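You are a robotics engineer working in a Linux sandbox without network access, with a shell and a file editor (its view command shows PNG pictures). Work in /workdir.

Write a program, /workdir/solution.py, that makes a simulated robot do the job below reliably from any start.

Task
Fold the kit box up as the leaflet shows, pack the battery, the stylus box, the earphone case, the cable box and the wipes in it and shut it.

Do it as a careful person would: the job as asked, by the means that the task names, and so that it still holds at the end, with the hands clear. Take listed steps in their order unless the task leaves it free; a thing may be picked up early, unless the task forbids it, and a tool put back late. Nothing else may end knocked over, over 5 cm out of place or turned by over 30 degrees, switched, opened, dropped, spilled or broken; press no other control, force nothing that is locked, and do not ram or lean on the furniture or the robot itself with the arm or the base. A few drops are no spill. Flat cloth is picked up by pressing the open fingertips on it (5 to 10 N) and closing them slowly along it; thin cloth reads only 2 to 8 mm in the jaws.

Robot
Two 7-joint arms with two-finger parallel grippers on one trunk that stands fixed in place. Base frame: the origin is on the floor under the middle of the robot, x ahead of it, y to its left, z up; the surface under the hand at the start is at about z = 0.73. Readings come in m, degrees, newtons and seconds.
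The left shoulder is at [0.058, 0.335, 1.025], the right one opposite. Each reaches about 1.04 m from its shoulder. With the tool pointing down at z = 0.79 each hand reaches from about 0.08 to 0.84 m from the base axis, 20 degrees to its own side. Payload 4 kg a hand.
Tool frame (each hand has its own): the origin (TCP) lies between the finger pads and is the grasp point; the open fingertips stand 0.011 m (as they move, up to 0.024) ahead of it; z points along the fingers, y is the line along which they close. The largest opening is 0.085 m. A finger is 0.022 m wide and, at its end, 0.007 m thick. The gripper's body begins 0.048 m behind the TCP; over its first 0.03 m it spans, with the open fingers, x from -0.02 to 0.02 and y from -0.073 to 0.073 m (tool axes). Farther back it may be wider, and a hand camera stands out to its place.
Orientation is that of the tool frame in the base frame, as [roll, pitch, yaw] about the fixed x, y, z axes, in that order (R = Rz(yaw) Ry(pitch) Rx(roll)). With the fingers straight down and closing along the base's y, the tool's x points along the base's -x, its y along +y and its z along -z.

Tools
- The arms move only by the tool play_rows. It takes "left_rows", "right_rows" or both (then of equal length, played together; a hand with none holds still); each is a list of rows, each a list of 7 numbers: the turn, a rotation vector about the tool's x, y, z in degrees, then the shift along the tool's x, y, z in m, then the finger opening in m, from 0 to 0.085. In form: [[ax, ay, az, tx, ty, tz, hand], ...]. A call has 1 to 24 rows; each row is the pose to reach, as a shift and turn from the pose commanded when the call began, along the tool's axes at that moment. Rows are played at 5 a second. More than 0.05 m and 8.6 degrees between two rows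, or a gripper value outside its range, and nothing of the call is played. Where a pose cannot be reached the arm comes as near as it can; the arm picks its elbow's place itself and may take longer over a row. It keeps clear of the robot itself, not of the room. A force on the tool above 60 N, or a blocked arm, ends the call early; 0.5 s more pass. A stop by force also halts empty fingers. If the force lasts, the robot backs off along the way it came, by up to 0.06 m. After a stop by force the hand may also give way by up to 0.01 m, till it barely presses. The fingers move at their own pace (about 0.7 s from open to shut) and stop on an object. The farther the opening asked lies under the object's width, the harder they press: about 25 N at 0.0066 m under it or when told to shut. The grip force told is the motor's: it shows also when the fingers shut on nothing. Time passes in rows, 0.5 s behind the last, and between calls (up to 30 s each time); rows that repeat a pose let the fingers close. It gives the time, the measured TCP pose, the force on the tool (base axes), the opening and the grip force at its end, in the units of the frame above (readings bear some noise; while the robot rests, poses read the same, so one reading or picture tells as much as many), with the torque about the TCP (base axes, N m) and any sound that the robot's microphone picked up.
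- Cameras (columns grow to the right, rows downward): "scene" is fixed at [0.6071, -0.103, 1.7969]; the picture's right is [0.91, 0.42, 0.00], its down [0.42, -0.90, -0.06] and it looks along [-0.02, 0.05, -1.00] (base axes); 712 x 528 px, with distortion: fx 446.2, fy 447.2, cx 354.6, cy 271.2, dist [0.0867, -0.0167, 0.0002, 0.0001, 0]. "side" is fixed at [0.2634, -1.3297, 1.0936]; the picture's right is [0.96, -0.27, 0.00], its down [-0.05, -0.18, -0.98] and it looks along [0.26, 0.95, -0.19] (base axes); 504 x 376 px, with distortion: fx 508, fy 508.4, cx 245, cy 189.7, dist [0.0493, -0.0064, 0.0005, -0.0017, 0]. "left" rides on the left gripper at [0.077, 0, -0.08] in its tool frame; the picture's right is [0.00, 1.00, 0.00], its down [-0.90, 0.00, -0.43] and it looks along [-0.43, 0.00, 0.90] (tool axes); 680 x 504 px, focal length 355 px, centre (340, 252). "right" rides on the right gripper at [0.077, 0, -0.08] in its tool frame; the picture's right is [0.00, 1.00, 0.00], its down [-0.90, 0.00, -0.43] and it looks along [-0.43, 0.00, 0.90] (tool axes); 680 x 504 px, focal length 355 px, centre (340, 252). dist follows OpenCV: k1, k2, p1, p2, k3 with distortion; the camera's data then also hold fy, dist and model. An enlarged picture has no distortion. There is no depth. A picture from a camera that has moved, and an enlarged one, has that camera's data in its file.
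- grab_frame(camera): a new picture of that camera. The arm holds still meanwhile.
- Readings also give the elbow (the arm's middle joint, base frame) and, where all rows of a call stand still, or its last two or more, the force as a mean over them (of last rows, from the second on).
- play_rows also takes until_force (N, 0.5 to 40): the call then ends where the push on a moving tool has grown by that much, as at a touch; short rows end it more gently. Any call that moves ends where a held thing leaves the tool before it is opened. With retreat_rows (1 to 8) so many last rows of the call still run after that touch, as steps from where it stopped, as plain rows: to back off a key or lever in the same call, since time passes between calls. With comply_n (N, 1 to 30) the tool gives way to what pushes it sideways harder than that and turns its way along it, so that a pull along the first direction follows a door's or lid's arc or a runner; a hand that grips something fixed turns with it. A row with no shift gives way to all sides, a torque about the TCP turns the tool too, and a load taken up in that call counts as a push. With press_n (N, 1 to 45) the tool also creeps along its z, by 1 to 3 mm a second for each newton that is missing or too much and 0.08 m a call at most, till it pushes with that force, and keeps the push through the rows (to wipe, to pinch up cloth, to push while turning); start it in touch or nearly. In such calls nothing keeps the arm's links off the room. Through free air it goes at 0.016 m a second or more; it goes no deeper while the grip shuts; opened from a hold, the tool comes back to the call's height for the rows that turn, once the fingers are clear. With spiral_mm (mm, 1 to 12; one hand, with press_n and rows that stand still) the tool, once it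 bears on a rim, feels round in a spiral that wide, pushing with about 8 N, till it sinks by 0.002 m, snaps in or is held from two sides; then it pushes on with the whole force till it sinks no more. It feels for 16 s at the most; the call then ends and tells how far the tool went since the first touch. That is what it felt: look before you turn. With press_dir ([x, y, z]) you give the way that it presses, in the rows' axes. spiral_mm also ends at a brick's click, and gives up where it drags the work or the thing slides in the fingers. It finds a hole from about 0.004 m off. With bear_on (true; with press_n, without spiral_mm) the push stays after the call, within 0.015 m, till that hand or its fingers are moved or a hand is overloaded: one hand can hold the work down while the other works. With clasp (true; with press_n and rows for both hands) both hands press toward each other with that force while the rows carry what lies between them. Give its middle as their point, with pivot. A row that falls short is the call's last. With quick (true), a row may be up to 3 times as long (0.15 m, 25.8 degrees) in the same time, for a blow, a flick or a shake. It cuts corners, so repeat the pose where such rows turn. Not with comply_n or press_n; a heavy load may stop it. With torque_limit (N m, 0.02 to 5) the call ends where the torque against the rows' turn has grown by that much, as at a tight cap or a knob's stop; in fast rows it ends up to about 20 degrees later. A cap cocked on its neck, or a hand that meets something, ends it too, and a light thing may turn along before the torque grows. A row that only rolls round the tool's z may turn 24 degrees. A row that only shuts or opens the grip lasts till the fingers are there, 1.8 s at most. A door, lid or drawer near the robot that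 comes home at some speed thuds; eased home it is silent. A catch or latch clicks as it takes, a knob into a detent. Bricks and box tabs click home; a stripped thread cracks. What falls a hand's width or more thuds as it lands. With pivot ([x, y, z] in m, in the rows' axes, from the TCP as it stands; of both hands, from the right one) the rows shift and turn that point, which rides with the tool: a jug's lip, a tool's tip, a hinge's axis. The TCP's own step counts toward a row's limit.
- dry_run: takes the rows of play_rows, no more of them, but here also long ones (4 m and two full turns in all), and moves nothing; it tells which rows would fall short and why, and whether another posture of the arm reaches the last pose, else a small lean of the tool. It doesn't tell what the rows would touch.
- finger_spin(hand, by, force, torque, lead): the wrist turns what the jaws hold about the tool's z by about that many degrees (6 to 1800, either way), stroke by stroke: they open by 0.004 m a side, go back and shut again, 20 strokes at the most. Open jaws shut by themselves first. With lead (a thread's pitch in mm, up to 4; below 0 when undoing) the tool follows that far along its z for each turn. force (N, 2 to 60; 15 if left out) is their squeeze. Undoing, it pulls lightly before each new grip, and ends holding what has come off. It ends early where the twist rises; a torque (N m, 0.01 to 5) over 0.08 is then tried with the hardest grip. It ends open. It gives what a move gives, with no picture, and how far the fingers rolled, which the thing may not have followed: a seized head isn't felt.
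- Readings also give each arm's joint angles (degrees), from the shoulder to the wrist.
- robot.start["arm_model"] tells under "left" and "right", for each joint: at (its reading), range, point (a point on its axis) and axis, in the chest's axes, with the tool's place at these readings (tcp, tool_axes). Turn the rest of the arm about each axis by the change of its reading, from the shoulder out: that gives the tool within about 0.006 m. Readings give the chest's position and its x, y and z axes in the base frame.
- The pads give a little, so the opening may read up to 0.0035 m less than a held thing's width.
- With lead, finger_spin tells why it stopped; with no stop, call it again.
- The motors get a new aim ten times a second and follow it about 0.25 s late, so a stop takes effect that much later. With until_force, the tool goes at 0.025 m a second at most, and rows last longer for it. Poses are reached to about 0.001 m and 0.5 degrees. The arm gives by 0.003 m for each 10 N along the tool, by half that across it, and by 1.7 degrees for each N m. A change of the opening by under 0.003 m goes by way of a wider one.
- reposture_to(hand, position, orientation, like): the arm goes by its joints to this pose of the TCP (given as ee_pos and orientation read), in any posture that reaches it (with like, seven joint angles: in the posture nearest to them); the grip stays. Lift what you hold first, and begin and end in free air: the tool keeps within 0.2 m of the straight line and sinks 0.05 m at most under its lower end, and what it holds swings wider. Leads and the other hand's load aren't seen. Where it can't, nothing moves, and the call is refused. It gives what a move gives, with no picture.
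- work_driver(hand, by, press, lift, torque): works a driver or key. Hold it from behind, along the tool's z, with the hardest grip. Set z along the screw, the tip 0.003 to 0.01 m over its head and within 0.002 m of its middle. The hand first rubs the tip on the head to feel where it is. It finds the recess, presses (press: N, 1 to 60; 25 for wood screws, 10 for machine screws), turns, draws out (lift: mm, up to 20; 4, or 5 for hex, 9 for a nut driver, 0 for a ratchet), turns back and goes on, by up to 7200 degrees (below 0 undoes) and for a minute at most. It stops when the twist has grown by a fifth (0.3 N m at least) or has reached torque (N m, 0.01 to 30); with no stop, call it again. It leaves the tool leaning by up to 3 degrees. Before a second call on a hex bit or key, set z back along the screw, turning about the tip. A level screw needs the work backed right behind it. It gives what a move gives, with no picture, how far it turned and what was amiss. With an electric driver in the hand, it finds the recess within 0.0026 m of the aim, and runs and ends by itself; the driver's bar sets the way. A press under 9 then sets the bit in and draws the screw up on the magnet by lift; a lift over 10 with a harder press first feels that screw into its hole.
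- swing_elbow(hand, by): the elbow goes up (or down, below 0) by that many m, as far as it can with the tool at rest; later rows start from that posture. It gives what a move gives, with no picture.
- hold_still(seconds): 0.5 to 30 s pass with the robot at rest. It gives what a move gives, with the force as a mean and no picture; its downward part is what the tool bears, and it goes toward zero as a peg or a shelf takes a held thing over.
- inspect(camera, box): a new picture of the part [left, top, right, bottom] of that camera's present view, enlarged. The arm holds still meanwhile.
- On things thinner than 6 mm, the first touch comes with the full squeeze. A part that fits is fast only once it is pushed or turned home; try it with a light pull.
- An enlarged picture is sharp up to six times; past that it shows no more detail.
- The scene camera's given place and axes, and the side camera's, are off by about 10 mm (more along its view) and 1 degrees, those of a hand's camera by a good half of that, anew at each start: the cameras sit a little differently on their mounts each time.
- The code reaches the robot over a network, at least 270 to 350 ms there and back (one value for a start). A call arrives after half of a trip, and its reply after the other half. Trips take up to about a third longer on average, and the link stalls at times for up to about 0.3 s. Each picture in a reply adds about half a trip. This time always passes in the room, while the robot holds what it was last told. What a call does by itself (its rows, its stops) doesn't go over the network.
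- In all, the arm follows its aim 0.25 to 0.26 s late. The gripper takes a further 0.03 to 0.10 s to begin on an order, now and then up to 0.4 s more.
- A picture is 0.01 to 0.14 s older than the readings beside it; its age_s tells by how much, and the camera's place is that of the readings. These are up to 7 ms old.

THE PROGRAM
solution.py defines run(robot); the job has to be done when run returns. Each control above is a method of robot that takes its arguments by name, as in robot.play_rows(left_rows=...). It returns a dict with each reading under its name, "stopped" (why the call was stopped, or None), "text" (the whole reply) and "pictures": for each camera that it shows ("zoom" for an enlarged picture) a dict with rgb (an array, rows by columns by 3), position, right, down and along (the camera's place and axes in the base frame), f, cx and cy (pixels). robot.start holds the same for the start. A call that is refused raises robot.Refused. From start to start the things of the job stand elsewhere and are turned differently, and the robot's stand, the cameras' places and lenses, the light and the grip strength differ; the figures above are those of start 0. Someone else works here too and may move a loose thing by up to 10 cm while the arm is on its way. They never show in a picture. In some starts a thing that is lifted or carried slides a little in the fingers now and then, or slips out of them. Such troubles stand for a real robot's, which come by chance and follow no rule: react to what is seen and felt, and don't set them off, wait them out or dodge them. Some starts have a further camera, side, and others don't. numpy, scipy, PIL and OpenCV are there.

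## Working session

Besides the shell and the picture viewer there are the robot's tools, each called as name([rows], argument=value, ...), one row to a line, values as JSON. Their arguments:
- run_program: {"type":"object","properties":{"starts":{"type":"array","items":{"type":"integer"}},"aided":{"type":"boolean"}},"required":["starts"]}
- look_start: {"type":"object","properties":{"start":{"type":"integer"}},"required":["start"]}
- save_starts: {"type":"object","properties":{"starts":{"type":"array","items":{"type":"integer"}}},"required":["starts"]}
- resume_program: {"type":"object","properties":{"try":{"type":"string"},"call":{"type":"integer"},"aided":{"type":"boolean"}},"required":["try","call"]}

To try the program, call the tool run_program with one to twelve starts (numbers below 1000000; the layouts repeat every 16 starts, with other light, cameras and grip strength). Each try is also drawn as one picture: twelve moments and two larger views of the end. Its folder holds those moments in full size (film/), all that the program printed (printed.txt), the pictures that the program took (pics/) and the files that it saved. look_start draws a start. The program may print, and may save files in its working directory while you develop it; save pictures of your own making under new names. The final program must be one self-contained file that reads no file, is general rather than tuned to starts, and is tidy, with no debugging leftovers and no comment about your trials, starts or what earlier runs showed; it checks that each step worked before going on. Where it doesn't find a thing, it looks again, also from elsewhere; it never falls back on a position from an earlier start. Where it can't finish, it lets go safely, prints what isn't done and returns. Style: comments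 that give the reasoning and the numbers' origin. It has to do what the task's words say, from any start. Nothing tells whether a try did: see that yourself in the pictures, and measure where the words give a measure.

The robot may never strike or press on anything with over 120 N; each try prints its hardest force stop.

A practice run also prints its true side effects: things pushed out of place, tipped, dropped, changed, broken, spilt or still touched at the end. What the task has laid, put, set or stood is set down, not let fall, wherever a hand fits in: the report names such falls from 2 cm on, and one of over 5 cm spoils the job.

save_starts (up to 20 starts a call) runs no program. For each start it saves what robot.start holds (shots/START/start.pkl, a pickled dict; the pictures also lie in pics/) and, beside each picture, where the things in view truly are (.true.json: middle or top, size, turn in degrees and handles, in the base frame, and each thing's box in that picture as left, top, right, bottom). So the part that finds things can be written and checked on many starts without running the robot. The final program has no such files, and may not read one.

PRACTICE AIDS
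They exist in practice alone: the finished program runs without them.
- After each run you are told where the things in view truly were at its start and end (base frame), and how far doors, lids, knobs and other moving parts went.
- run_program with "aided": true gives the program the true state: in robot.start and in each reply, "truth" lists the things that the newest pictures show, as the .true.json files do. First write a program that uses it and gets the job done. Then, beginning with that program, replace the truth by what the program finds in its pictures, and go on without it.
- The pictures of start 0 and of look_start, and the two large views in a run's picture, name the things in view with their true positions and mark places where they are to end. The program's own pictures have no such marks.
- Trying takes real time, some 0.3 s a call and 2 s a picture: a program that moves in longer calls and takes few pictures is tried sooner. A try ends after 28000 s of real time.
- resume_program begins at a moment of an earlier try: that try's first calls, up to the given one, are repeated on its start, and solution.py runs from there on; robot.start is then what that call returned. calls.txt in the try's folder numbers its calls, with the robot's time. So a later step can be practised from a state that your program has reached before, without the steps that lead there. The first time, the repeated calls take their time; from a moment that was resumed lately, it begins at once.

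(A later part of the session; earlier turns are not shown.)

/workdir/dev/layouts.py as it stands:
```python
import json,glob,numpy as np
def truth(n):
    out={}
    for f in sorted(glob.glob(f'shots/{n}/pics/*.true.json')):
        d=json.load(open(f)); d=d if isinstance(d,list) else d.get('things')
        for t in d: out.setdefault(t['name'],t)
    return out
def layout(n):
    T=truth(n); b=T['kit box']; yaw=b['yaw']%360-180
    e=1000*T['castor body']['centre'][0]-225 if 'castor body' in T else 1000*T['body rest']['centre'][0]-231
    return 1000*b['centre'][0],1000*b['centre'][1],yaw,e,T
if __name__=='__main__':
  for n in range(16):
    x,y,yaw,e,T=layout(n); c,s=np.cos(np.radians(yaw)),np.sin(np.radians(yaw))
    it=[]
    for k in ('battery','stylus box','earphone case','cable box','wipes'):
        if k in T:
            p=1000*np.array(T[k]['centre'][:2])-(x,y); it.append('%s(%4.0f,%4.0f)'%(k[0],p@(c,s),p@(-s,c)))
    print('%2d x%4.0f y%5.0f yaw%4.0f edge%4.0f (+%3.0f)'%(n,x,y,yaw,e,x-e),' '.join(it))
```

```bash
cd /workdir && cat src/b_see.py
```

```text
# The blank as measured in the pictures. Box frame: origin under the floor's middle, X along the walls and
# away from the robot, Y toward the front wall. Creases lie in the middle of the 3 mm card.
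CARD = 3.0
HALF_X, HALF_Y = 116.5, 76.5
WALL = 45.0
WALL_TOP = 6.6
EAR_Y = 73.0
INNER = 43.5
LID_X, LID_END = 113.0, -265.0
WING = 36.0
TUCK = 37.0
PANEL = -LID_END - HALF_Y


def strip(half_width, y0, y1):
    return [(-half_width, y0), (half_width, y0), (half_width, y1), (-half_width, y1)]


# Each panel: the one it hangs on, and its flat outline, which begins with the crease. Paired ones are given for +X.
PANELS = {
    "floor": (None, strip(HALF_X, -HALF_Y, HALF_Y)),
    "front wall": ("floor", strip(HALF_X, HALF_Y, HALF_Y + WALL)),
    "wall top": ("front wall", strip(HALF_X, HALF_Y + WALL, HALF_Y + WALL + WALL_TOP)),
    "inner wall": ("wall top", strip(112.5, HALF_Y + WALL + WALL_TOP, HALF_Y + WALL + WALL_TOP + INNER)),
    "back wall": ("floor", strip(HALF_X, -HALF_Y, -HALF_Y - WALL)),
    "lid": ("back wall", strip(LID_X, -HALF_Y - WALL, LID_END)),
    "tuck flap": ("lid", [(-107.5, LID_END), (107.5, LID_END), (96.5, LID_END - TUCK), (-96.5, LID_END - TUCK)]),
}
for _side in (1, -1):
    for _name, _parent, _outline in (
            ("side", "floor", [(HALF_X, -EAR_Y), (HALF_X, EAR_Y), (HALF_X + WALL, EAR_Y), (HALF_X + WALL, -EAR_Y)]),
            ("front ear", ("side", _side), [(119, EAR_Y), (160, EAR_Y), (160, 113), (150, 131.5), (119, 131.5)]),
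            ("back ear", ("side", _side), [(119, -EAR_Y), (160, -EAR_Y), (160, -107), (150, -125.5), (119, -125.5)]),
            ("tab", "inner wall", [(47, 171.6), (81, 171.6), (78, 174.4), (50, 174.4)]),
            ("wing", "lid", [(LID_X, -128), (LID_X, -257.5), (LID_X + WING, -247), (LID_X + WING, -175), (144, -158), (132, -141)])):
        PANELS[_name, _side] = (_parent, [(_side * x, y) for x, y in _outline])


class Model:
    """A thing's colour and its shape: convex slabs, each an array [variant, face, corner, xyz].

    The first variant is the likeliest shape; any others are its extremes, as a flap may spring back more or less.
    """

    def __init__(self, colour, slabs, spacing, rounding):
        self.colour, self.slabs, self.spacing, self.rounding = colour, slabs, spacing, rounding
        self.size = max(np.abs(slab[..., :2]).max() for slab in slabs)
        points, ahead = [], []
        for slab in slabs:
            for face, corner in itertools.product(range(2), range(slab.shape[2])):
                a, b = slab[:, face, corner - 1], slab[:, face, corner]
                length = np.linalg.norm(b[0] - a[0])
                for along in np.arange(3, length - 3, spacing):
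                    points.append(a + (b - a) * along / length)
                    ahead.append(a[0] + (b - a)[0] * (along + 1) / length)
        self.points, self.ahead = np.stack(points, axis=1), np.array(ahead)

    def clearance(self, view, frame, spots, variants=1):
        """How far spots of the table lie outside the model's silhouette in a view."""
        hulls = [ConvexHull(view.cast(frame.to_base(slab[:variants].reshape(-1, 3)))).equations for slab in self.slabs]
        return np.min([(spots @ hull[:, :2].T + hull[:, 2]).max(axis=-1) for hull in hulls], axis=0)

    def silhouette(self, view, frame):
        """The model's points on its silhouette, the outward normals there, and by how much each may be off."""
        spots = view.cast(frame.to_base(self.points))
        normals = (view.cast(frame.to_base(self.ahead)) - spots[0]) @ [[0, 1], [-1, 0]]
        normals /= np.linalg.norm(normals, axis=1, keepdims=True)
        steps = vec(1, 4, 8)[:, None]
        out, back = ((self.clearance(view, frame, spots[0] + way * steps[..., None] * normals) > 0.8 * steps - 0.5).all(axis=0)
                     for way in (1, -1))
        doubt = np.maximum(np.ptp((spots * normals).sum(axis=-1), axis=0) / 2, -self.clearance(view, frame, spots[0], None))
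        on = out != back
        return self.points[0, on], np.where(out[:, None], normals, -normals)[on], doubt[on]


def box_model(folds):
    """The box with its creases folded as given: panel name -> (angle, uncertainty); the others lie flat."""
    def folded(name, points, errors):
        parent, outline = PANELS[name]
        if parent is None:
            return points
        a, b, c = (vec(*corner, CARD / 2) for corner in outline[:3])
        axis = (b - a) / np.linalg.norm(b - a) * np.sign(np.cross(b - a, c - a)[2])
        angle, uncertainty = folds.get(name, (0, 0))
        return folded(parent, a + (points - a) @ turn(axis, angle + errors[0] * uncertainty).T, errors[::-1])

    slabs = []
    for name, (_, outline) in PANELS.items():
        flat = np.array([[(*corner, z) for corner in outline] for z in (0, CARD)], float)
        slabs.append(np.array([folded(name, flat, errors) for errors in [(0, 0), *itertools.product((-1, 1), repeat=2)]]))
    return Model(CARD_COLOUR, slabs, spacing=5, rounding=0.02)


def block_model(thing, base=CARD / 2):
    """A thing that lies along its frame's X; by default it may lie on the table or on the card."""
    width, length, height = thing.size
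    slab = [[(x, y, base + z) for x, y in strip(length / 2, -width / 2, width / 2)] for z in (0, height)]
    return Model(thing.colour, [np.array([slab], float)], spacing=2, rounding=1.0)


# Colours are (red - green, blue - green) over the mean of the three, once the table has been made grey.
CARD_COLOUR = (0.175, -0.22)
WHITE = (0.0, 0.0)


class View:
    """A picture that is read on the plane of the table, with the camera's mounting error taken out."""

    def __init__(self, camera, picture, mount, grey=None):
        """`grey` is the table's colour in an earlier picture of this camera; each camera has its own cast."""
        self.camera, self.picture, self.box = camera, picture, None
        self.rgb = cv2.GaussianBlur(np.asarray(picture["rgb"], np.float32), (0, 0), 0.7)
        self.remount(mount)
        table = self.read(np.mgrid[300:750:12, -500:400:12].T.reshape(-1, 2).astype(float))
        table = table[table.min(axis=1) > 45]
        if grey is None:
            # In a wide view, card and floor are warmer than the table, and under a tenth of it is cooler.
            by_warmth = table[np.argsort((table[:, 0] - table[:, 2]) / table.sum(axis=1))]
            grey = np.median(by_warmth[len(table) // 10:len(table) // 5], axis=0)
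        table = table[np.ptp(table / grey, axis=1) < 0.13 * (table / grey).max(axis=1)]
        self.grey = np.median(table, axis=0) if len(table) > 10 else grey

    def remount(self, mount):
        """`mount` is the camera's shift (mm) and turn (degrees) along its own axes."""
        axes = np.array([self.picture[key] for key in ("right", "down", "along")], float)
        self.position = 1000 * np.asarray(self.picture["position"], float) + mount[:3] @ axes
        self.axes = turn(mount[3:], 1) @ axes

    def cast(self, points):
        """The spots of the table that points of the room hide."""
        rays = points - self.position
        return self.position[:2] + rays[..., :2] * (TABLE - self.position[2]) / np.minimum(rays[..., 2:], -10)

    def rays(self, spots):
        return (np.dstack([spots[..., 0], spots[..., 1], 0 * spots[..., 0] + TABLE]).reshape(*spots.shape[:-1], 3)
                - self.position) @ self.axes.T

    def read(self, spots):
        """The colours at spots of the table; NaN outside the picture."""
        x, y, z = np.moveaxis(self.rays(spots), -1, 0)
        x, y = x / np.maximum(z, 1), y / np.maximum(z, 1)
        k1, k2, p1, p2, k3 = self.picture.get("dist", np.zeros(5))
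        r2 = np.minimum(x * x + y * y, 3)
        radial = 1 + r2 * (k1 + r2 * (k2 + r2 * k3))
        x, y = x * radial + 2 * p1 * x * y + p2 * (r2 + 2 * x * x), y * radial + p1 * (r2 + 2 * y * y) + 2 * p2 * x * y
        pixels = [self.picture.get("fy", self.picture["f"]) * y + self.picture["cy"] - 0.5,
                  self.picture["f"] * x + self.picture["cx"] - 0.5]
        return np.stack([map_coordinates(self.rgb[..., k], pixels, order=1, cval=np.nan) for k in range(3)], axis=-1)

    def tint(self, spots):
        rgb = self.read(spots) / self.grey
        light = rgb.mean(axis=-1)
        return (rgb[..., ::2] - rgb[..., 1:2]) / (light[..., None] + 0.03), light

    def likeness(self, spots, colour, linear=False):
        """0 for the table, 1 for the colour. Shadows leave the tint as it is; white is told by its brightness.

        The `linear` form grows with the light, so that a blurred edge has its steepest step in the right place.
        """
        tint, light = self.tint(spots)
        if colour == WHITE:
            if self.box:
                # Between the walls and under a hand there is up to a third less light, and no table to mistake for white.
                inside = (np.abs((spots - self.box.origin[:2]) @ self.box.axes[:2, :2]) < (HALF_X, HALF_Y)).all(axis=-1)
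                light = light * (1 + 0.45 * inside)
            level = np.clip((light - 1.05) / 0.3, -3 * linear, 1 + 2 * linear)
            return level * np.clip(3 - np.linalg.norm(tint, axis=-1) / 0.08, 0, 1)
        along, across = np.moveaxis(tint @ [[colour[0], -colour[1]], [colour[1], colour[0]]] / np.dot(colour, colour), -1, 0)
        # Card is what is left between grey and the stronger red and yellow of the things.
        along = along * np.clip(5 - 2.5 * along, 0, 1) if colour == CARD_COLOUR else np.minimum(along, 1.3)
        level = along * light if linear else np.clip(2 * along - 0.6, 0, 1)
        return level * np.clip(2.5 - 6 * np.abs(across), 0, 1)

    def spill(self, model, frame):
        """The share of a band, 5 to 13 mm outside the model's silhouette, that shows the model's colour."""
        points, normals, doubt = model.silhouette(self, frame)
        spots = self.cast(frame.to_base(points)) + (vec(5, 9, 13)[:, None] + doubt)[..., None] * normals
        return np.mean(np.nan_to_num(self.likeness(spots, model.colour)) ** 2)

    def edges(self, model, frame, reach):
        """Looks across the silhouette, `reach` mm either way, for the step from the model's colour to another."""
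        points, normals, doubt = model.silhouette(self, frame)
        offsets = np.arange(-reach - 3, reach + 3.1, 0.5)
        spots = self.cast(frame.to_base(points))
        profiles = self.likeness(spots[:, None] + offsets[:, None] * normals[:, None], model.colour, linear=True)
        gaps = offsets[6:-6, None] - offsets
        kernel = gaps * np.exp(-gaps ** 2 / 3) * (np.abs(gaps) <= 3)
        steps = np.nan_to_num(profiles) @ (kernel / kernel[0].clip(0).sum()).T
        steps[np.isnan(profiles) @ (np.abs(gaps) <= 3).T] = 0
        best = np.argmax(steps * (1 - 0.4 * np.abs(offsets[6:-6]) / reach), axis=1)
        peak = steps.clip(0) ** 4 * (np.abs(np.arange(steps.shape[1]) - best[:, None]) <= 3)
        found = steps[np.arange(len(best)), best] > 0.2
        offset = (peak @ offsets[6:-6])[found] / peak.sum(axis=1)[found]
        return points[found], normals[found], self.rays(spots[found] + offset[:, None] * normals[found]), doubt[found]

    def search(self, model, middle, span, yaws, unseen=0.0):
        """The pose within `span` of `middle` where the model's colour best fills its silhouette and ends there.

        `unseen` is the likeness that is assumed outside the picture.
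        """
        cell, band = model.size / 60 + 1.2, model.size / 20 + 7

        def grid(half):
            x, y = (np.arange(-math.ceil(h / cell), math.ceil(h / cell) + 1) * cell for h in half)
            return middle + np.stack(np.meshgrid(x, y, indexing="ij"), axis=-1)

        margin = np.full(2, 1.25 * model.size + 2 * band)
        scene = np.nan_to_num(self.likeness(grid(span + margin), model.colour), nan=unseen).astype(np.float32)
        best = (-1.0, None)
        for yaw in yaws:
            clear = model.clearance(self, Frame(*middle, yaw), grid(margin))
            inside, ring = clear < -1, (clear > 1) & (clear < band)
            scores = cv2.matchTemplate(scene, np.float32(inside / inside.sum() - ring / ring.sum()), cv2.TM_CCORR)
            shift = (np.unravel_index(scores.argmax(), scores.shape) - (vec(*scores.shape) - 1) / 2) * cell
            if scores.max() > best[0]:
                best = (scores.max(), Frame(*(middle + shift), yaw))
        return best


class Eyes:
    """Takes pictures and fits models to them. The flat blank also serves to calibrate the three cameras."""

    CAMERAS = ("scene", "left", "right")
    # How far the cameras' mounts are usually off (mm and degrees), from the robot's description.
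    SPREAD = vec(10, 10, 20, 1, 1, 1, *[6, 6, 6, 0.6, 0.6, 0.6] * 2)

    def __init__(self, robot):
        self.robot = robot
        self.scene = robot.start["pictures"]["scene"]
        self.mounts = np.zeros((3, 6))
        self.knowledge = np.diag(self.SPREAD ** -2)
        self.greys = {camera: View(camera, robot.start["pictures"][camera], np.zeros(6)).grey for camera in self.CAMERAS}

    def view(self, camera, picture=None):
        picture = picture or self.robot.grab_frame(camera=camera)["pictures"][camera]
        return View(camera, picture, self.mounts[self.CAMERAS.index(camera)], self.greys[camera])

    def close_up(self, middle, half):
        """The scene camera's enlarged picture of a square of the table."""
        whole = self.view("scene", self.scene)
        x, y, z = whole.rays(middle + half * np.array([(1, 0), (0, 1), (-1, 0), (0, -1)])).T
        height, width = whole.rgb.shape[:2]
        u = np.clip(whole.picture["f"] * x / z + whole.picture["cx"], 0, width)
        v = np.clip(whole.picture["f"] * y / z + whole.picture["cy"], 0, height)
        reply = self.robot.inspect(camera="scene", box=[int(u.min()), int(v.min()), int(u.max()), int(v.max())])
        return self.view("scene", reply["pictures"]["zoom"])

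    def fit(self, model, frame, views, reaches, calibrate=False, seen=None):
        """Moves a model till its silhouette lies on the edges in the views.

        Returns the pose and its support: how many mm of edge hold it in its least sure direction.
        The unknowns are x, y, yaw, a swell of the outline by blur or rounded edges, and the cameras' mounts.
        The edges are looked for anew within each of `reaches`, unless those of the first round are given as `seen`.
        """
        x = prior = vec(*frame.origin[:2], frame.yaw, 0, *self.mounts.ravel())
        free = len(x) if calibrate else 4
        known = np.zeros((free, free))
        known[:4, :4] = np.diag(vec(reaches[0], reaches[0], 60 * reaches[0] / model.size, model.rounding) ** -2)
        known[4:, 4:] = self.knowledge[:free - 4, :free - 4]

        def misfit(x):
            gaps = []
            for view, (points, normals, rays, _) in zip(views, seen):
                view.remount(x[4:].reshape(3, 6)[self.CAMERAS.index(view.camera)])
                gap = view.cast(view.position + rays @ view.axes) - view.cast(Frame(*x[:3]).to_base(points))
                gaps.append((gap * normals).sum(axis=1) - x[3])
            return np.concatenate(gaps)

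        for reach in reaches:
            seen = seen or [view.edges(model, Frame(*x[:3]), reach) for view in views]
            slopes = np.column_stack([(misfit(x + 0.01 * unit) - misfit(x)) / 0.01 for unit in np.eye(len(x))[:free]])
            gaps, step = misfit(x), np.zeros(free)
            trust = 1 / (1 + (np.concatenate([doubt for *_, doubt in seen]) / (1 + reach / 10)) ** 2)
            for scale in np.geomspace(2 * reach, 1.5 + reach / 5, 8):
                weights = trust * (1 + ((gaps + slopes @ step) / scale) ** 2) ** -2
                shown = slopes.T * weights @ slopes
                step = -np.linalg.solve(shown / 4 + known, slopes.T * weights @ gaps / 4 + known @ (x - prior)[:free])
            x = x + np.pad(step, (0, len(x) - free))
            misfit(x)
            seen = None
        per_mm = vec(1, 1, 100 / model.size)
        support = model.spacing * np.linalg.eigvalsh(shown[:3, :3] * per_mm * per_mm[:, None])[0]
        # A camera that has locked on to wrong edges shows card outside the outline, or gets an unlikely mount.
        if (calibrate and support > 100 and np.abs(x[4:] / self.SPREAD).max() < 4.5
                and max(view.spill(model, Frame(*x[:3])) for view in views) < 0.05):
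            self.mounts = x[4:].reshape(3, 6)
            self.knowledge = np.linalg.inv(np.linalg.inv(shown / 4 + known)[4:, 4:])
        return Frame(*x[:3]), support

    def calibrate(self, model, frame, views):
        """At first the cameras disagree by up to 40 mm, so each takes the edges from its own best pose of the model."""
        poses = [view.search(model, frame.origin[:2], vec(140, 140), frame.yaw + np.arange(-9, 10, 3), 0.5)[1] for view in views]
        note("own", *[np.round([*p.origin[:2], p.yaw]) for p in poses])
        return self.fit(model, poses[-1], views, (30, 12, 5, 3), True, [view.edges(model, pose, 8) for view, pose in zip(views, poses)])[0]

    def find(self, model, view, middle, span):
        """Finds a block that lies within `span` of `middle`. Returns its pose, or None."""
        score, frame = view.search(model, middle, span, range(0, 180, 12))
        if score > 0.25:
            score, frame = view.search(model, frame.origin[:2], vec(16, 16), frame.yaw + np.arange(-9, 10, 3))
            frame, support = self.fit(model, frame, [view], (5, 3))
            note("find", score, support, view.spill(model, frame))
            if score > 0.52 and view.spill(model, frame) < 0.13:
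                return frame
        return None

    @staticmethod
    def table_edge(views, box):
        """The table's front edge lies across the robot: coming from the blank, it is the first line where grey ends."""
        x, y = box.origin[0] + np.arange(-330, -60, 2.0), box.origin[1] + np.arange(-330, 450, 4.0)
        votes = 0
        for view in views:
            tint, light = view.tint(np.stack(np.meshgrid(x, y, indexing="ij"), axis=-1))
            grey = (np.linalg.norm(tint, axis=-1) < 0.045) & (np.abs(light - 1) < 0.3)
            looks = cv2.blur(np.dstack([4 * tint, light]), (5, 1))
            steps = np.nan_to_num(np.linalg.norm(looks[4:-4] - looks[:-8], axis=-1)).clip(0.05, 0.25) - 0.05
            votes = votes + (steps * (grey[5:-3] & grey[8:])).sum(axis=1)
        lines = np.flatnonzero(votes >= 0.6 * votes.max())
        return float(x[2 + lines[lines >= lines[-1] - 5]].mean())
```

```bash
cd /workdir && cat dev/dbg.py dev/mk dev/quiet.py dev/res.py dev/ed.py dev/mock.py dev/last; ls runs | tail -30
```

```text
np.set_printoptions(suppress=True, linewidth=200)
_log = open("log.txt", "w")
def print(*a):
    _log.write(" ".join(str(x) for x in a) + "\n"); _log.flush()
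SHORTN = {"left side": "LS", "right side": "RS", "left front ear": "LFE", "right front ear": "RFE", "left back ear": "LBE", "right back ear": "RBE", "front wall": "FW", "wall top": "WT", "inner wall": "IW", "back wall": "BW", "lid": "LID", "left lid wing": "LW", "right lid wing": "RW", "lid flap": "TF"}
def truth_box(r):
    t = [t for t in r.get("truth", []) if t["name"] == "kit box"]
    if not t: return None
    t = t[0]; yaw = (t["yaw"] % 360) - 180
    ax = [np.array(k["axis"]) for k in r["truth"] if k["name"] in ("kit box front wall", "kit box wall top", "kit box inner wall", "kit box back wall", "kit box lid")]
    if ax:
        a = ax[0] * np.sign(ax[0] @ turn(UP, yaw)[:, 0]); yaw = (math.degrees(math.atan2(a[1], a[0])) + yaw) / 2
    return Frame(1000 * t["centre"][0], 1000 * t["centre"][1], yaw)
def show(f, hand, tag):
    print(tag, hand[0], np.round(f.tip(hand), 1), "F", np.round(f.force(hand), 1), "w%.1f" % f.arms.width(hand), (f.arms.now["stopped"] or "")[:30], "t%.0f" % f.arms.now["time"])
_cams = {}
def zoom_at(robot, cam, p, half):
    c = _cams[cam] = _cams.get(cam) or robot.grab_frame(camera=cam)["pictures"][cam]
    d = p / 1000 - c["position"]; z = d @ c["along"]
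    u, v = c["f"] * (d @ c["right"]) / z + c["cx"], c["f"] * (d @ c["down"]) / z + c["cy"]
    w = half / 1000 / z * c["f"]; H, W = c["rgb"].shape[:2]
    return robot.inspect(camera=cam, box=[int(x) for x in (max(0, u - w), max(0, v - w * .74), min(W, u + w), min(H, v + w * .74))])
def see(f, tag, cam="scene", half=200, at=(0, -20, 30)):
    robot = f.arms.robot
    r = robot.grab_frame(camera=cam) if cam in SHOULDER else zoom_at(robot, cam, f.box.to_base(at), half)
    b = truth_box(r)
    a = {t["name"][8:]: t["now"] for t in r.get("truth", []) if "now" in t and t["name"].startswith("kit box")}
    print("   ", tag, " ".join("%s=%.0f" % (SHORTN.get(k, k), v) for k, v in sorted(a.items())), "" if b is None else "err %s %.1f" % (np.round(f.box.to_local(b.origin)[:2]), b.yaw - f.box.yaw))
_jl = open("joints.txt", "w")
_play0 = Arms._play
def _play1(self, poses, options):
    try: return _play0(self, poses, options)
    finally:
        _jl.write("%.1f %s %s\n" % (self.now["time"], np.round(self.now["left_joint angles"]), np.round(self.now["right_joint angles"]))); _jl.flush()
        for h, w in poses.items():
            d = np.linalg.norm(w[-1][0] - self.pose(h)[0])
            if d > 27: _jl.write("   bend %s %.1f %s\n" % (h, d, self.now["stopped"]))
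        for k, v in self.now.items():
            if "heard" in k: print("SOUND", v)
            if "out of reach" in k or "clear" in k: print("SHORT", k, v, len(next(iter(poses.values()))))
        if self.now["stopped"] and "until_force" not in options: print("STOP", self.now["stopped"])
Arms._play = _play1
def truth_edge(r):
    for t in r.get("truth", []):
        if t["name"] == "castor body": return 1000 * t["centre"][0] - 236
        if t["name"] == "body rest": return 1000 * t["centre"][0] - 242
def note(*a): print("  #", *["%.2f" % x if isinstance(x, (float, np.floating)) else x for x in a])
_seen = {}
_view0 = Eyes.view
def _view1(self, camera, picture=None):
    if picture is None:
        r = self.robot.grab_frame(camera=camera); picture = r["pictures"][camera]; _seen.update({t["name"]: t for t in r.get("truth", [])})
    return _view0(self, camera, picture)
Eyes.view = _view1
def check(f, tag, lying=0):
    T = {t["name"]: t for t in f.arms.robot.start.get("truth", [])}; T.update(_seen)
    if not T: return
    if tag == "edge": print("    edge %.0f true %.0f" % (f.table_edge, truth_edge(f.arms.robot.start) or 0)); return
    if lying != 0:
        t = T.get(tag)
        if t: print("    ", tag, "none" if lying is None else "err %s %.1f" % (np.round(1000 * np.array(t["centre"][:2]) - lying.origin[:2], 1), (t["yaw"] - lying.yaw) % 180 - 90), "z", t["centre"][2], "tilt", t.get("tilt"))
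        return
    b = truth_box({"truth": list(T.values())})
    print("    ", tag, "err %s %.1f" % (np.round(f.box.to_local(b.origin)[:2], 1), b.yaw - f.box.yaw), "at", np.round(f.box.origin[:2]), "%.1f" % f.box.yaw)
    if tag == "measured" and RESCUE and (np.linalg.norm((b.origin - f.box.origin)[:2]) > 4 or abs(b.yaw - f.box.yaw) > 1.3): print("     RESCUE"); f.box = b
RESCUE = False
_calls = [0]
def stage(f, name):
    import pickle
    print("==", name, "t%.0f" % f.arms.now["time"])
    pickle.dump(dict(box=f.box and (*f.box.origin[:2], f.box.yaw), edge=f.table_edge, folds=f.folds, greys=f.eyes.greys, mounts=f.eyes.mounts, knowledge=f.eyes.knowledge, holder=f.holder, anchor=f.anchor, pressure=f.pressure,
                     aim=f.arms.aim, wanted=f.arms.wanted, opening=f.arms.opening, time=f.arms.now["time"], scene={k: v for k, v in f.eyes.scene.items() if k != "rgb"}), open("stage_%s.pkl" % name.replace(" ", "_").replace("'", ""), "wb"))
    return
#!/bin/bash
cd /workdir; cat src/*.py dev/dbg.py dev/$1.py > solution.py; python3 -c "import ast;ast.parse(open('solution.py').read())"; date
def see(*a, **k): pass
"""usage: res.py runs/NNN_startK stage_prefix nsteps -> builds solution.py that resumes at that stage"""
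import sys, glob, pickle, base64, re
d, pre, n = sys.argv[1], sys.argv[2], int(sys.argv[3])
p = [f for f in glob.glob(d + '/stage_*.pkl') if pre in f][0]
st = pickle.load(open(p, 'rb'))
calls = [l.split() for l in open(d + '/calls.txt') if l[0].isdigit()]
call = min(calls, key=lambda c: abs(float(c[1]) - st['time']))
print(p, 'time', st['time'], 'call', call)
src = ''.join(open(f).read() for f in sorted(glob.glob('/workdir/src/*.py'))) + open('/workdir/dev/dbg.py').read()
name = p.split('stage_')[1][:-4]
src = src.replace('    try:\n        while steps:', '''    steps = restore(folder, steps)
    try:
        while steps:''').replace('Eyes(robot))', 'Eyes.__new__(Eyes))')
src += '''
def restore(f, steps):
    import pickle, base64
    st = pickle.loads(base64.b64decode(%r))
    robot = f.arms.robot; e = f.eyes; e.robot = robot
    e.mounts, e.knowledge = st["mounts"], st["knowledge"]
    e.scene = robot.grab_frame(camera="scene")["pictures"]["scene"]
    e.greys = st.get("greys") or {c: View(c, e.scene if c == "scene" else robot.grab_frame(camera=c)["pictures"][c], np.zeros(6)).grey for c in Eyes.CAMERAS}
    f.box, f.table_edge, f.folds = Frame(*st["box"]), st["edge"], st["folds"]
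    f.holder, f.anchor, f.pressure = st["holder"], st["anchor"], st["pressure"]
    f.arms.aim, f.arms.wanted, f.arms.opening = st["aim"], st["wanted"], st["opening"]
    names = [s[0].replace(" ", "_").replace("'", "") for s in steps]
    i = names.index(%r)
    f.arms.clicks = 2 if i > 3 else 0
    return steps[i:i + %d]
''' % (base64.b64encode(open(p, 'rb').read()).decode(), name, n)
open('/workdir/solution.py', 'w').write(src)
def sub(p, old, new, count=1):
    s=open(p).read(); assert old in s, (p, old[:60]); open(p,'w').write(s.replace(old,new,count))
def between(p,a,b,new):
    s=open(p).read(); i=s.index(a); j=s.index(b,i) if b else len(s); open(p,'w').write(s[:i]+new+s[j:])
A,B,C,D,E=['/workdir/src/'+n for n in ('a_motion.py','b_see.py','c_fold.py','d_pack.py','e_main.py')]
# kinematic mock: catches exceptions, heading and reach violations, and close hands
import sys, os, pickle, numpy as np
sys.path.insert(0,'/workdir/dev'); os.makedirs('/tmp/mock',exist_ok=True)
import layouts
os.chdir('/workdir'); L={n:layouts.layout(n) for n in range(16)}; os.chdir('/tmp/mock')
G={}; exec(compile(open('/workdir/solution.py').read(),'solution.py','exec'),G); say=print
globals().update({k:v for k,v in G.items() if k not in('print','__builtins__')})
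class Refused(Exception): pass
def mock(n):
    x,y,yaw,edge,T=L[n]; start=pickle.load(open(f'/workdir/shots/{n}/start.pkl','rb')); S=dict(stage='',worst={},rows=0,h={'left':0,'right':0})
    now={k:v for k,v in start.items() if k!='pictures'}; now['stopped']=None; now['text']=''; aim={}; loads={h:np.zeros(3) for h in SHOULDER}
    def flag(k,v): S['worst'][S['stage'],k]=max(S['worst'].get((S['stage'],k),0),v)
    def put(h,p,a): now[h+'_ee_pos']=list(p/1000); now[h+'_orientation']=list(Rotation.from_matrix(a).as_euler('xyz',degrees=True))
    class R:
        def reposture_to(s,hand,position,orientation,like):
            aim[hand]=(1000*np.array(position),Rotation.from_euler('xyz',orientation,degrees=True).as_matrix()); put(hand,*aim[hand]); S['h'][hand]=0; return dict(now)
        def hold_still(s,seconds): return dict(now)
        def play_rows(s,**kw):
            path={}
            for h in SHOULDER:
                rows=kw.get(h+'_rows')
                if not rows: continue
                assert len(rows)<=24; p0,a0=aim[h]; last=aim[h]; path[h]=[]
                for r in rows:
                    p,a=p0+a0@np.array(r[3:6])*1000,a0@turn(r[:3],1); assert 0<=r[6]<=.085
                    assert np.linalg.norm(p-last[0])<50 and Rotation.from_matrix(a@last[1].T).magnitude()<np.radians(8.6)
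                    last=(p,a); path[h].append(last); hd=np.degrees(np.arctan2(a[1,0]+a[0,1],a[0,0]-a[1,1])); S['h'][h]+=(hd-S['h'][h]+180)%360-180
                    lo,hi=HEADINGS[h]
                    if not lo-3<S['h'][h]<hi+3: flag(h+' heading',max(lo-S['h'][h],S['h'][h]-hi))
                    span=np.linalg.norm(p-309*a[:,2]-SHOULDER[h])
                    if span>730 or span<247: flag(h+' span',max(span-730,247-span)); len(sys.argv)>1 and say(h,np.round(p),span,np.round(aim[h][0]))
                    lean=np.degrees(np.arccos(min(1,-a[2,2])))
                    if lean>12 and S['stage'].startswith('pack') and p[2]<770: flag(h+' lean',lean)
                    cam=p+a@(100,0,-70)
                    for q in (cam,p+a@(0,45,-60),p+a@(0,-45,-60)):
                        v=q[0]-(q[2]-730)/2-edge+11-411
                        if v>-10: flag(h+' leaflet+10',v+10)
                aim[h]=last; put(h,last[0]+Arms.give(h,last[0])@loads[h],last[1]); now[h+'_ft_force']=list(loads[h]); now[h+'_gripper_width']=rows[-1][6]+.008*(S['stage'].startswith('pack'))+.004*(rows[-1][6]<.004 and S['stage'].startswith('fold up'))
            k=max(map(len,path.values())); S['rows']+=k+4
            for i in range(k):
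                P=[]
                for h in SHOULDER:
                    p,a=path[h][i] if h in path else aim[h]
                    P.append(np.array([(*(p+a@c),r) for c,r in (((0,0,10),15),((0,0,-30),30),((0,0,-80),45),((75,0,-85),30),((0,0,-150),45),((0,0,-230),45),((0,0,-309),50))]))
                d=(np.linalg.norm(P[0][:,None,:3]-P[1][None,:,:3],axis=-1)-P[0][:,None,3]-P[1][None,:,3]).min()
                if d<15: flag('close',15-d); len(sys.argv)>1 and say('close',round(d),np.round(P[0][0,:3]),np.round(P[1][0,:3]),divmod((np.linalg.norm(P[0][:,None,:3]-P[1][None,:,:3],axis=-1)-P[0][:,None,3]-P[1][None,:,3]).argmin(),7))
            now['heard']='click, click' if max(l[2] for l in loads.values())>44 else ''; return dict(now)
    R.start=start; R.Refused=Refused
    g0=Arms._goals
    def goals(s,h,way,frame,t,b):
        for w in way:
            if w.tip is not None: loads[h]=frame.axes@np.asarray(w.load,float)
        return g0(s,h,way,frame,t,b)
    Arms._goals=goals
    things={t.colour:Frame(*(1000*np.array(T[t.name]['centre'][:2])),T[t.name]['yaw']+90) for t in THINGS}
    class V:
        camera='scene'; picture=None
        def spill(s,*a): return 0
        def search(s,m,mid,span,yaws): return .8,Frame(x,y,yaw)
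    Eyes.view=Eyes.close_up=lambda s,*a:V(); Eyes.fit=lambda s,m,f,*a,**k:(Frame(*f.origin[:2],f.yaw),300); Eyes.find=lambda s,m,*a:things[m.colour]; Eyes.calibrate=lambda s,m,f,v:(s.mounts.fill(.1),f)[1]; Eyes.table_edge=staticmethod(lambda *a:edge-11)
    Folder.is_shut=lambda s:True; Folder.stands=lambda *a:True
    lay=Packer.lay
    def lay1(s,t,h,*a):
        r=lay(s,t,h,*a); things[t.colour]=Frame(*s.folder.box.to_base((*t.place,0))[:2],h); return r
    Packer.lay=lay1
    G['see']=G['check']=lambda *a,**k:None; G['stage']=lambda f,name:S.update(stage=name); out=[]; G['print']=lambda *a:out.append(' '.join(map(str,a)))
    G['run'](R()); Arms._goals=g0; Packer.lay=lay
    say(n,out[-1][:60],'%ds'%(S['rows']/5),'; '.join('%s %s %.0f'%(k[0][:14],k[1],v) for k,v in S['worst'].items()))
    if len(sys.argv)>1: say('\n'.join(o for o in out if 'plan' in o))
for n in [int(a) for a in sys.argv[1:]] or range(16): mock(n)
#!/bin/bash
# logs of all starts of the last run; $1 = lines from the end
cd /workdir; n=$(ls runs | tail -1 | cut -c1-3)
for d in runs/${n}_*; do echo "== $d"; sed -E 's/ [A-Z]+=-?0\b//g' $d/log.txt | tail -${1:-200} | cut -c1-200; tail -8 $d/printed.txt; done
042_start109
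042_start122
042_start124
042_start138
042_start19
042_start20
042_start21
042_start22
042_start23
042_start24
042_start27
042_start28
043_start208
043_start209
043_start210
043_start211
043_start214
043_start217
043_start218
043_start219
043_start220
043_start221
043_start222
043_start223
044_start211
045_start211
046_start211
047_start211
048_start211
049_start211
```

```bash
cd /workdir && cat runs/043_start210/log.txt | tail -45 | cut -c1-220; tail -30 runs/043_start210/joints.txt; cat dev/t19.py; cat dev/kin.py
```

```text
  # own [ 407. -144.   25.] [ 407. -132.   25.] [ 407. -138.   25.]
  # [  0.8  -4.1  -6.8   0.1   0.6  -0.4  -2.9   3.2   0.6   0.3   0.3  -0.1   2.9   2.9 -10.6   0.3   0.1   0.1]
== fold up the sides and ears t21
  # measure 969.92 0.00 -0.19 -5.37 0.26
  # measure 788.35 0.00 0.27 -0.04 -0.05
pin l [41.6 -1.4  2.4] F [ 0.8  0.3 15.3] w0.0  t38
half r [-169.1   -0.4   -0.5] F [-15.1   1.   17.5] w0.0  t43
edge r [-167.8   -0.3    2.3] F [-15.9   1.    0.9] w0.0  t44
arc r [-149.7    0.4   35.1] F [-12.3  -2.    9.2] w0.0  t47
crease r [-98.8  -0.3  16.8] F [-5.6  0.4 17. ] w0.0  t53
  # stands 0.00
squeeze r [-115.8   53.1   22.8] F [-4.4 -1.2  0.3] w7.2  t68
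squeeze r [-115.   -52.8   23.9] F [-0.6  0.1  2.2] w7.7  t78
  # measure 602.35 0.00 -2.18 1.46 0.62
pin l [-37.5  -2.7   2.4] F [ 0.8 -0.9 13.5] w0.0  t96
half r [166.4  -0.1  -0.4] F [12.1  0.9 14.3] w0.0  t100
edge r [165.7  -0.3  -0.2] F [13.7 -0.4  7.3] w0.0  t102
arc r [144.4  -0.4  38.8] F [8.6 0.2 7.1] w0.0  t104
crease r [98.3 -0.4 16.7] F [13.3 -0.5 14.9] w0.0  t111
  # stands 0.00
squeeze r [115.6  51.9  20.9] F [-0.8 -2.2  0.5] w7.3  t125
squeeze r [115.5 -54.4  23.3] F [ 2.1 -0.5 -3.3] w7.8  t136
== raise the front wall t144
  # measure 305.71 0.00 2.32 -1.30 -0.09
  # measure 352.94 0.00 0.01 -0.59 -0.02
pin r [  0.8 -50.5   2.3] F [ 2.3  0.4 27.2] w0.0  t161
half l [  1.8 175.5  -0.2] F [ 0.2 17.9  9.8] w0.0  t166
edge l [  1.9 175.2  -0.2] F [ 0.5 19.3  4.5] w0.0  t167
arc l [  2.2 155.6  38.9] F [ 0.  10.6  9.8] w0.0  t170
crease l [  2.4 115.5  29.6] F [1.  5.2 2.3] w0.0  t176
  # stands 0.00
pinch l [  2.5 130.1  18. ] F [-0.6  6.5  1.6] w3.3  t182
up l [ 2.4 74.2 70. ] F [ 1.   5.6 -2.3] w3.3  t185
== roll and lock the front wall t187
over l [-61.9  68.4  39.9] F [ 0.6 -0.4  8.3] w36.2  t192
half l [-62.   63.6  34.1] F [ 1.2  3.3 18.8] w35.5  t195
most l [-62.   68.   32.2] F [ 2.4  2.8 24.5] w24.9  t197
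shut l [-61.9  69.3  31. ] F [ 1.5  2.6 16.4] w22.3  t198
flat r [65.6 71.4  6.2] F [ 0.4 -2.   0.5] w9.5  t209
    l [-68.4  70.6  25.4] F [-0.1  3.3  8.5] w9.6  t209
both r [66.1 72.3  7.8] F [-0.5 -2.1  0.7] w9.4  t213
    l [-62.4  71.4  15.2] F [ 0.3  2.5 -0.3] w9.6  t213
SHORT right hand out of reach, approached as far as the arm can row 3 (row 3: the arm would meet the other arm; short by 0.023 m and 0.0 degrees) 16
Stopped: the right hand cannot reach its place. Not done: roll and lock the front wall, square up the box, crease the lid's flaps, raise the back wall, pack the things, shut the lid.
SHORT left hand out of reach, approached as far as the arm can row 2 (row 2: the arm would meet the other arm; short by 0.011 m and 0.0 degrees) 5
159.3 [  7.  50. -76. 115.  56.  64.  46.] [-36.  62. -58. 117.  40.  37.  74.]
160.8 [  7.  50. -76. 115.  56.  64.  46.] [-36.  62. -58. 117.  40.  36.  74.]
163.1 [ 13.  58. -64. 119.  70.  54.  36.] [-36.  62. -58. 117.  40.  36.  74.]
165.7 [ 15.  60. -63. 116.  69.  56.  38.] [-35.  61. -57. 118.  40.  35.  72.]
167.0 [ 15.  60. -63. 116.  69.  56.  38.] [-36.  61. -57. 118.  41.  35.  73.]
170.0 [ 15.  57. -66. 111.  63.  60.  44.] [-36.  62. -57. 118.  40.  36.  73.]
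171.4 [ 11.  55. -68. 118.  65.  57.  39.] [-36.  62. -58. 117.  40.  36.  74.]
175.9 [ 18.  60. -65. 104.  63.  62.  46.] [-36.  62. -58. 117.  40.  36.  74.]
178.1 [ 13.  55. -70. 110.  60.  63.  46.] [-37.  62. -58. 117.  40.  36.  75.]
180.1 [ 15.  56. -68. 107.  60.  63.  47.] [-36.  62. -58. 117.  40.  36.  74.]
182.2 [ 17.  61. -64. 106.  65.  61.  44.] [-36.  62. -58. 117.  40.  36.  74.]
185.1 [ 21.  60. -68.  93.  58.  70.  53.] [-36.  62. -58. 117.  40.  36.  74.]
186.8 [ 16.  54. -71.  98.  55.  70.  52.] [-37.  62. -58. 117.  40.  36.  75.]
189.3 [ 26.  56. -68. 100.  58.  66.  42.] [-36.  62. -58. 117.  40.  36.  74.]
192.4 [ 29.  61. -64.  96.  61.  64.  42.] [-37.  63. -59. 117.  41.  37.  73.]
194.8 [ 30.  62. -63.  95.  61.  64.  43.] [-37.  63. -59. 117.  41.  37.  73.]
196.7 [ 29.  62. -64.  96.  62.  64.  42.] [-37.  63. -59. 117.  41.  37.  73.]
198.2 [ 29.  62. -64.  96.  62.  64.  42.] [-37.  63. -59. 117.  41.  37.  73.]
199.7 [ 29.  62. -64.  96.  62.  64.  42.] [-36.  62. -60. 116.  40.  39.  73.]
201.2 [ 29.  62. -64.  96.  62.  64.  43.] [-40.  56. -68. 114.  32.  47.  74.]
205.1 [ 29.  62. -64.  96.  62.  64.  43.] [ 26.  38. -18. 106.  18.  38. -30.]
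206.7 [ 29.  62. -64.  96.  62.  64.  43.] [ 28.  43. -16. 108.  20.  32. -32.]
209.4 [ 30.  62. -63.  96.  62.  64.  42.] [ 29.  43. -16. 107.  22.  32. -34.]
213.3 [ 29.  63. -62.  97.  63.  62.  42.] [ 29.  43. -17. 107.  22.  33. -34.]
215.1 [ 29.  63. -62.  97.  63.  62.  42.] [ 29.  42. -17. 107.  21.  34. -34.]
   bend right 68.4 None
216.8 [ 31.  60. -57.  97.  59.  58.  45.] [ 29.  42. -17. 107.  21.  34. -34.]
218.4 [ 31.  60. -57.  97.  59.  58.  45.] [ 29.  42. -17. 107.  21.  34. -34.]
223.5 [ 85.  41.  36.  97. -30.  52. 118.] [ 29.  42. -17. 107.  21.  35. -34.]
   bend left 122.9 None
import sys,re,glob; sys.path.insert(0,'/workdir/dev')
from kin import *
def chain(h,q):
    p,R,ax,pt=fk(h,q); return pt,p,R
def seg(a,b,n=15): return a+(b-a)*np.linspace(0,1,n)[:,None]
np.set_printoptions(precision=0,suppress=True,linewidth=200)
for d in sorted(glob.glob('/workdir/runs/04[23]_*'))+['/workdir/runs/038_start18']:
    log=open(d+'/log.txt').read(); m=re.search(r'both r.* t(\d+)',log)
    if not m: continue
    t=float(m[1]); L=[l for l in open(d+'/joints.txt') if l[0].isdigit()]; l=min(L,key=lambda l:abs(float(l.split()[0])-t))
    q=[np.array(x.split(),float) for x in re.findall(r'\[(.*?)\]',l)]
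    (pl,tl,Rl),(pr,tr,Rr)=chain('left',q[0]),chain('right',q[1])
    wl,wr=tl-.309*Rl[:,2],tr-.309*Rr[:,2]
    d1=np.linalg.norm(seg(pl[3],wl)[:,None]-seg(wr+(0,0,.07),tr)[None],axis=-1).min(); d2=np.linalg.norm(seg(pr[3],wr)[:,None]+(0,0,.07)-seg(wl,tl)[None],axis=-1).min()
    d3=np.linalg.norm(seg(pr[3],wr)[:,None]+(0,0,.07)-seg(wl,pl[3])[None],axis=-1).min()
    print(d[-12:],q[0],'wl',1000*wl,'el',1000*pl[3],'wr',1000*wr,'er',1000*pr[3],1000*np.array([d1,d2,d3]))
import numpy as np, pickle
from scipy.spatial.transform import Rotation as Rot
MODEL = pickle.load(open('/workdir/shots/9/start.pkl', 'rb'))['arm_model']
CHEST = np.array([0, 0, 1.0248])
def fk(h, q, model=MODEL):
    m = model[h]; R = np.eye(3); t = np.zeros(3); ax = []; pt = []
    for i in range(7):
        a = R @ np.array(m['axis'][i]); a /= np.linalg.norm(a); p = R @ np.array(m['point'][i]) + t
        ax.append(a); pt.append(p + CHEST)
        Q = Rot.from_rotvec(a * np.radians(q[i] - m['at'][i])).as_matrix()
        R = Q @ R; t = Q @ (t - p) + p
    return R @ np.array(m['tcp']) + t + CHEST, R @ np.array(m['tool_axes']).T, np.array(ax), np.array(pt)
def jac(h, q):
    p, R, ax, pt = fk(h, q)
    return np.vstack([np.cross(ax, p - pt).T, ax.T]), p, R
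```

```bash
cd /workdir && sed -n '/== pack/,$p' runs/043_start220/log.txt | cut -c1-160 | head -90; cat dev/e20.py
```

```text
== pack the things t374
  # find 0.92 110.93 0.00
  # find 0.83 36.33 0.00
  # find 0.77 31.15 0.00
  # find 0.98 65.25 0.00
  # find 0.85 101.33 0.00
  # measure 208.25 0.00 -0.59 2.11 0.39
  # lies battery -102.18 190.81 -26.18
  # lies stylus box -72.02 280.21 16.03
  # lies earphone case 172.17 133.73 76.32
  # lies cable box 54.98 278.61 -47.24
  # lies wipes 170.78 262.31 1.88
  # plan battery right -23.95 2.23 0
  # find 0.87 56.01 0.00
grip r [-96.5 189.9   6.5] F [ 0.6  0.3 -2.2] w44.0  t406
  # aim -97.76 189.24
STOP stopped in row 1 (right hand): the held thing left the tool; the commanded pose is now the measured one
  # find 0.85 58.07 0.00
  # plan battery right -13.76 2.23 0
  # find 0.86 58.33 0.00
grip r [-90.3 188.6   5.7] F [ 0.1 -0.4 -1.1] w44.0  t420
  # aim -89.80 187.33
  # held 35.97 4.88 0.37 0.30
down r [-61.8 -29.9  27.3] F [ 0.9  0.3 -1.6] w44.0 stopped in row 1 (right hand): t430
  # find 0.86 57.00 0.00
  # plan battery right 2.24 2.23 0
  # find 0.86 60.27 0.00
grip r [-62.4 -29.9  27.2] F [ 0.1  0.3 -0.1] w35.1  t442
  # aim -62.62 -29.38
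  # find 0.85 57.73 0.00
  # plan battery right 1.82 2.23 0
  # find 0.87 60.43 0.00
grip r [-49.3 -29.6   6.1] F [-0.4 -0.1  0. ] w44.1  t453
  # aim -48.37 -29.90
  # held 26.56 -2.46 0.54 0.35
down r [-55.4 -32.9   6.6] F [ 0.3 -0.  -1.8] w44.1  t460
  # find 0.83 52.91 0.00
  # lies battery -71.25 -32.22 0.18
  # plan battery right 2.42 2.23 0
  # find 0.84 56.37 0.00
grip r [-54.7 -31.8   4.9] F [-0.3  0.6 -0.8] w43.7  t472
  # aim -53.68 -32.03
  # held 26.62 -3.01 0.53 0.04
down r [-54.7 -32.1   6.3] F [ 0.5 -0.3 -0.1] w43.7  t479
  # find 0.84 52.63 0.00
  # lies battery -71.41 -31.40 -0.30
  # plan battery right 1.93 2.23 0
  # find 0.86 58.46 0.00
grip r [-53.7 -31.1   5.9] F [ 0.1 -0.3 -1.7] w44.2  t491
  # aim -53.38 -31.34
  # held 26.29 -4.21 0.67 0.09
down r [-52.5 -33.3   7. ] F [-0.1 -1.2 -0.5] w44.2  t499
  # find 0.85 55.14 0.00
  # lies battery -69.73 -32.50 -0.16
  # plan battery right 2.08 2.23 0
  # find 0.87 62.00 0.00
grip r [-52.7 -31.3   4.1] F [ 0.2  0.4 -0.9] w43.9  t510
  # aim -51.89 -32.63
  # held 25.91 -1.86 0.60 0.36
down r [-55.9 -32.3   4.1] F [ 0.5  0.6 -1.1] w43.9  t517
  # find 0.84 51.08 0.00
  # lies battery -72.79 -31.86 0.09
  # plan battery right 2.32 2.23 0
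  # find 0.85 55.04 0.00
grip r [-56.4 -31.9   4.2] F [-0.6 -0.4 -0.3] w43.8  t529
  # aim -55.21 -32.05
  # held 7.12 1.43 0.47 0.38
down r [-57.7 -31.9   3.8] F [ 0.   0.5 -1. ] w43.8  t536
  # find 0.84 52.58 0.00
  # lies battery -74.94 -31.68 0.11
  # plan battery right 2.34 2.23 0
  # find 0.81 52.79 0.00
grip r [-58.  -30.6   6.6] F [0.4 0.1 0.5] w44.4  t548
  # aim -57.09 -31.22
  # held 24.80 -1.48 0.82 0.56
down r [-55.  -32.8   7.2] F [-0.8 -0.3 -0.9] w44.0  t554
  # find 0.84 52.94 0.00
  # lies battery -71.63 -32.47 -0.09
  # plan battery right 2.14 2.23 0
  # find 0.86 60.44 0.00
grip r [-55.3 -31.5   5.1] F [ 0.1 -0.2 -0.5] w43.9  t566
  # aim -53.92 -32.62
  # held 25.29 0.02 0.54 0.27
down r [-57.6 -31.9   6. ] F [ 0.2 -0.1 -0.7] w43.9  t574
  # find 0.83 54.13 0.00
  # lies battery -72.88 -31.62 -0.08
Stopped: the battery could not be packed. Not done: pack the things, shut the lid.
def run(robot):
    f = Folder(Arms(robot), None); f.box = Frame(449.3, -171.5, 2.8); f.arms.opening["right"] = 0
    def push(angle, offset=8.0): return To(f.behind_lid(angle, offset), pointing(90, 25, -90), 0, (0, -1.5, 0))
    def mean(): return np.array(robot.hold_still(seconds=6)["right_ft_force"]) @ f.box.axes
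    print("zero", mean())
    f.go("right", push(12), push(20), step=15)
    for a in (30, 42, 50, 56, 64, 76, 88, 95, 98, 101, 104, 107, 110, 114, 120):
        f.go("right", push(a), STAY, step=15); F = mean(); print(a, np.round(F, 2), "normal %.2f" % (-F[1] * sin(a) - F[2] * cos(a)))
        see(f, "", at=(0, -130, 60), half=260)
```

```bash
cd /workdir && grep -n "grab_frame\|inspect" runs/043_start220/calls.txt | tail -42 | head -24; ls runs/043_start220/pics | tail -90 | head -50; cat dev/sheet.py
```

```text
122:122 276.3 s grab_frame
123:123 276.8 s grab_frame
133:133 300.4 s grab_frame
138:138 310.6 s inspect
139:139 311.2 s grab_frame
140:140 311.7 s grab_frame
150:150 332.4 s grab_frame
155:155 343.4 s inspect
156:156 343.9 s grab_frame
157:157 344.5 s grab_frame
174:174 392.6 s inspect
175:175 393.6 s inspect
176:176 394.2 s grab_frame
177:177 394.7 s grab_frame
180:180 400.6 s grab_frame
187:187 411.4 s grab_frame
190:190 414.4 s grab_frame
196:196 424.6 s grab_frame
201:201 432.1 s grab_frame
204:204 435.6 s grab_frame
210:210 443.9 s grab_frame
213:213 447.1 s grab_frame
219:219 456.5 s grab_frame
223:223 462.7 s grab_frame
134_right.json
134_right.png
146_right.json
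146_right.png
151_zoom.json
151_zoom.png
152_left.json
152_left.png
153_right.json
153_right.png
165_right.json
165_right.png
170_zoom.json
170_zoom.png
171_left.json
171_left.png
172_right.json
172_right.png
183_right.json
183_right.png
189_zoom.json
189_zoom.png
190_left.json
190_left.png
191_right.json
191_right.png
210_zoom.json
210_zoom.png
211_zoom.json
211_zoom.png
213_left.json
213_left.png
214_right.json
214_right.png
217_right.json
217_right.png
224_right.json
224_right.png
227_right.json
227_right.png
234_right.json
234_right.png
239_right.json
239_right.png
242_right.json
242_right.png
249_right.json
249_right.png
252_right.json
252_right.png
import cv2,sys,numpy as np
P=sys.argv[1:]; n=2 if len(P)<5 else 3; w=1300//n
ims=[cv2.resize(cv2.imread(p),(w,int(w*.8))) for p in P]
while len(ims)%n: ims.append(ims[0]*0)
cv2.imwrite('/workdir/tmp.png',np.vstack([np.hstack(ims[i:i+n]) for i in range(0,len(ims),n)]))
```

```bash
cd /workdir && ls runs/043_start220/pics/*right.png | tail -32 | tr '\n' ' '; cd runs/043_start220/pics; python3 /workdir/dev/sheet.py 234_right.png 239_right.png 258_right.png 263_right.png 2>&1 | tail -1
```

```text
runs/043_start220/pics/172_right.png runs/043_start220/pics/183_right.png runs/043_start220/pics/191_right.png runs/043_start220/pics/214_right.png runs/043_start220/pics/217_right.png runs/043_start220/pics/224_right.png runs/043_start220/pics/227_right.png runs/043_start220/pics/234_right.png runs/043_start220/pics/239_right.png runs/043_start220/pics/242_right.png runs/043_start220/pics/249_right.png runs/043_start220/pics/252_right.png runs/043_start220/pics/258_right.png runs/043_start220/pics/263_right.png runs/043_start220/pics/266_right.png runs/043_start220/pics/272_right.png runs/043_start220/pics/276_right.png runs/043_start220/pics/279_right.png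 runs/043_start220/pics/286_right.png runs/043_start220/pics/290_right.png runs/043_start220/pics/293_right.png runs/043_start220/pics/299_right.png runs/043_start220/pics/304_right.png runs/043_start220/pics/307_right.png runs/043_start220/pics/313_right.png runs/043_start220/pics/317_right.png runs/043_start220/pics/321_right.png runs/043_start220/pics/327_right.png runs/043_start220/pics/331_right.png runs/043_start220/pics/334_right.png runs/043_start220/pics/341_right.png runs/043_start220/pics/345_right.png 
```

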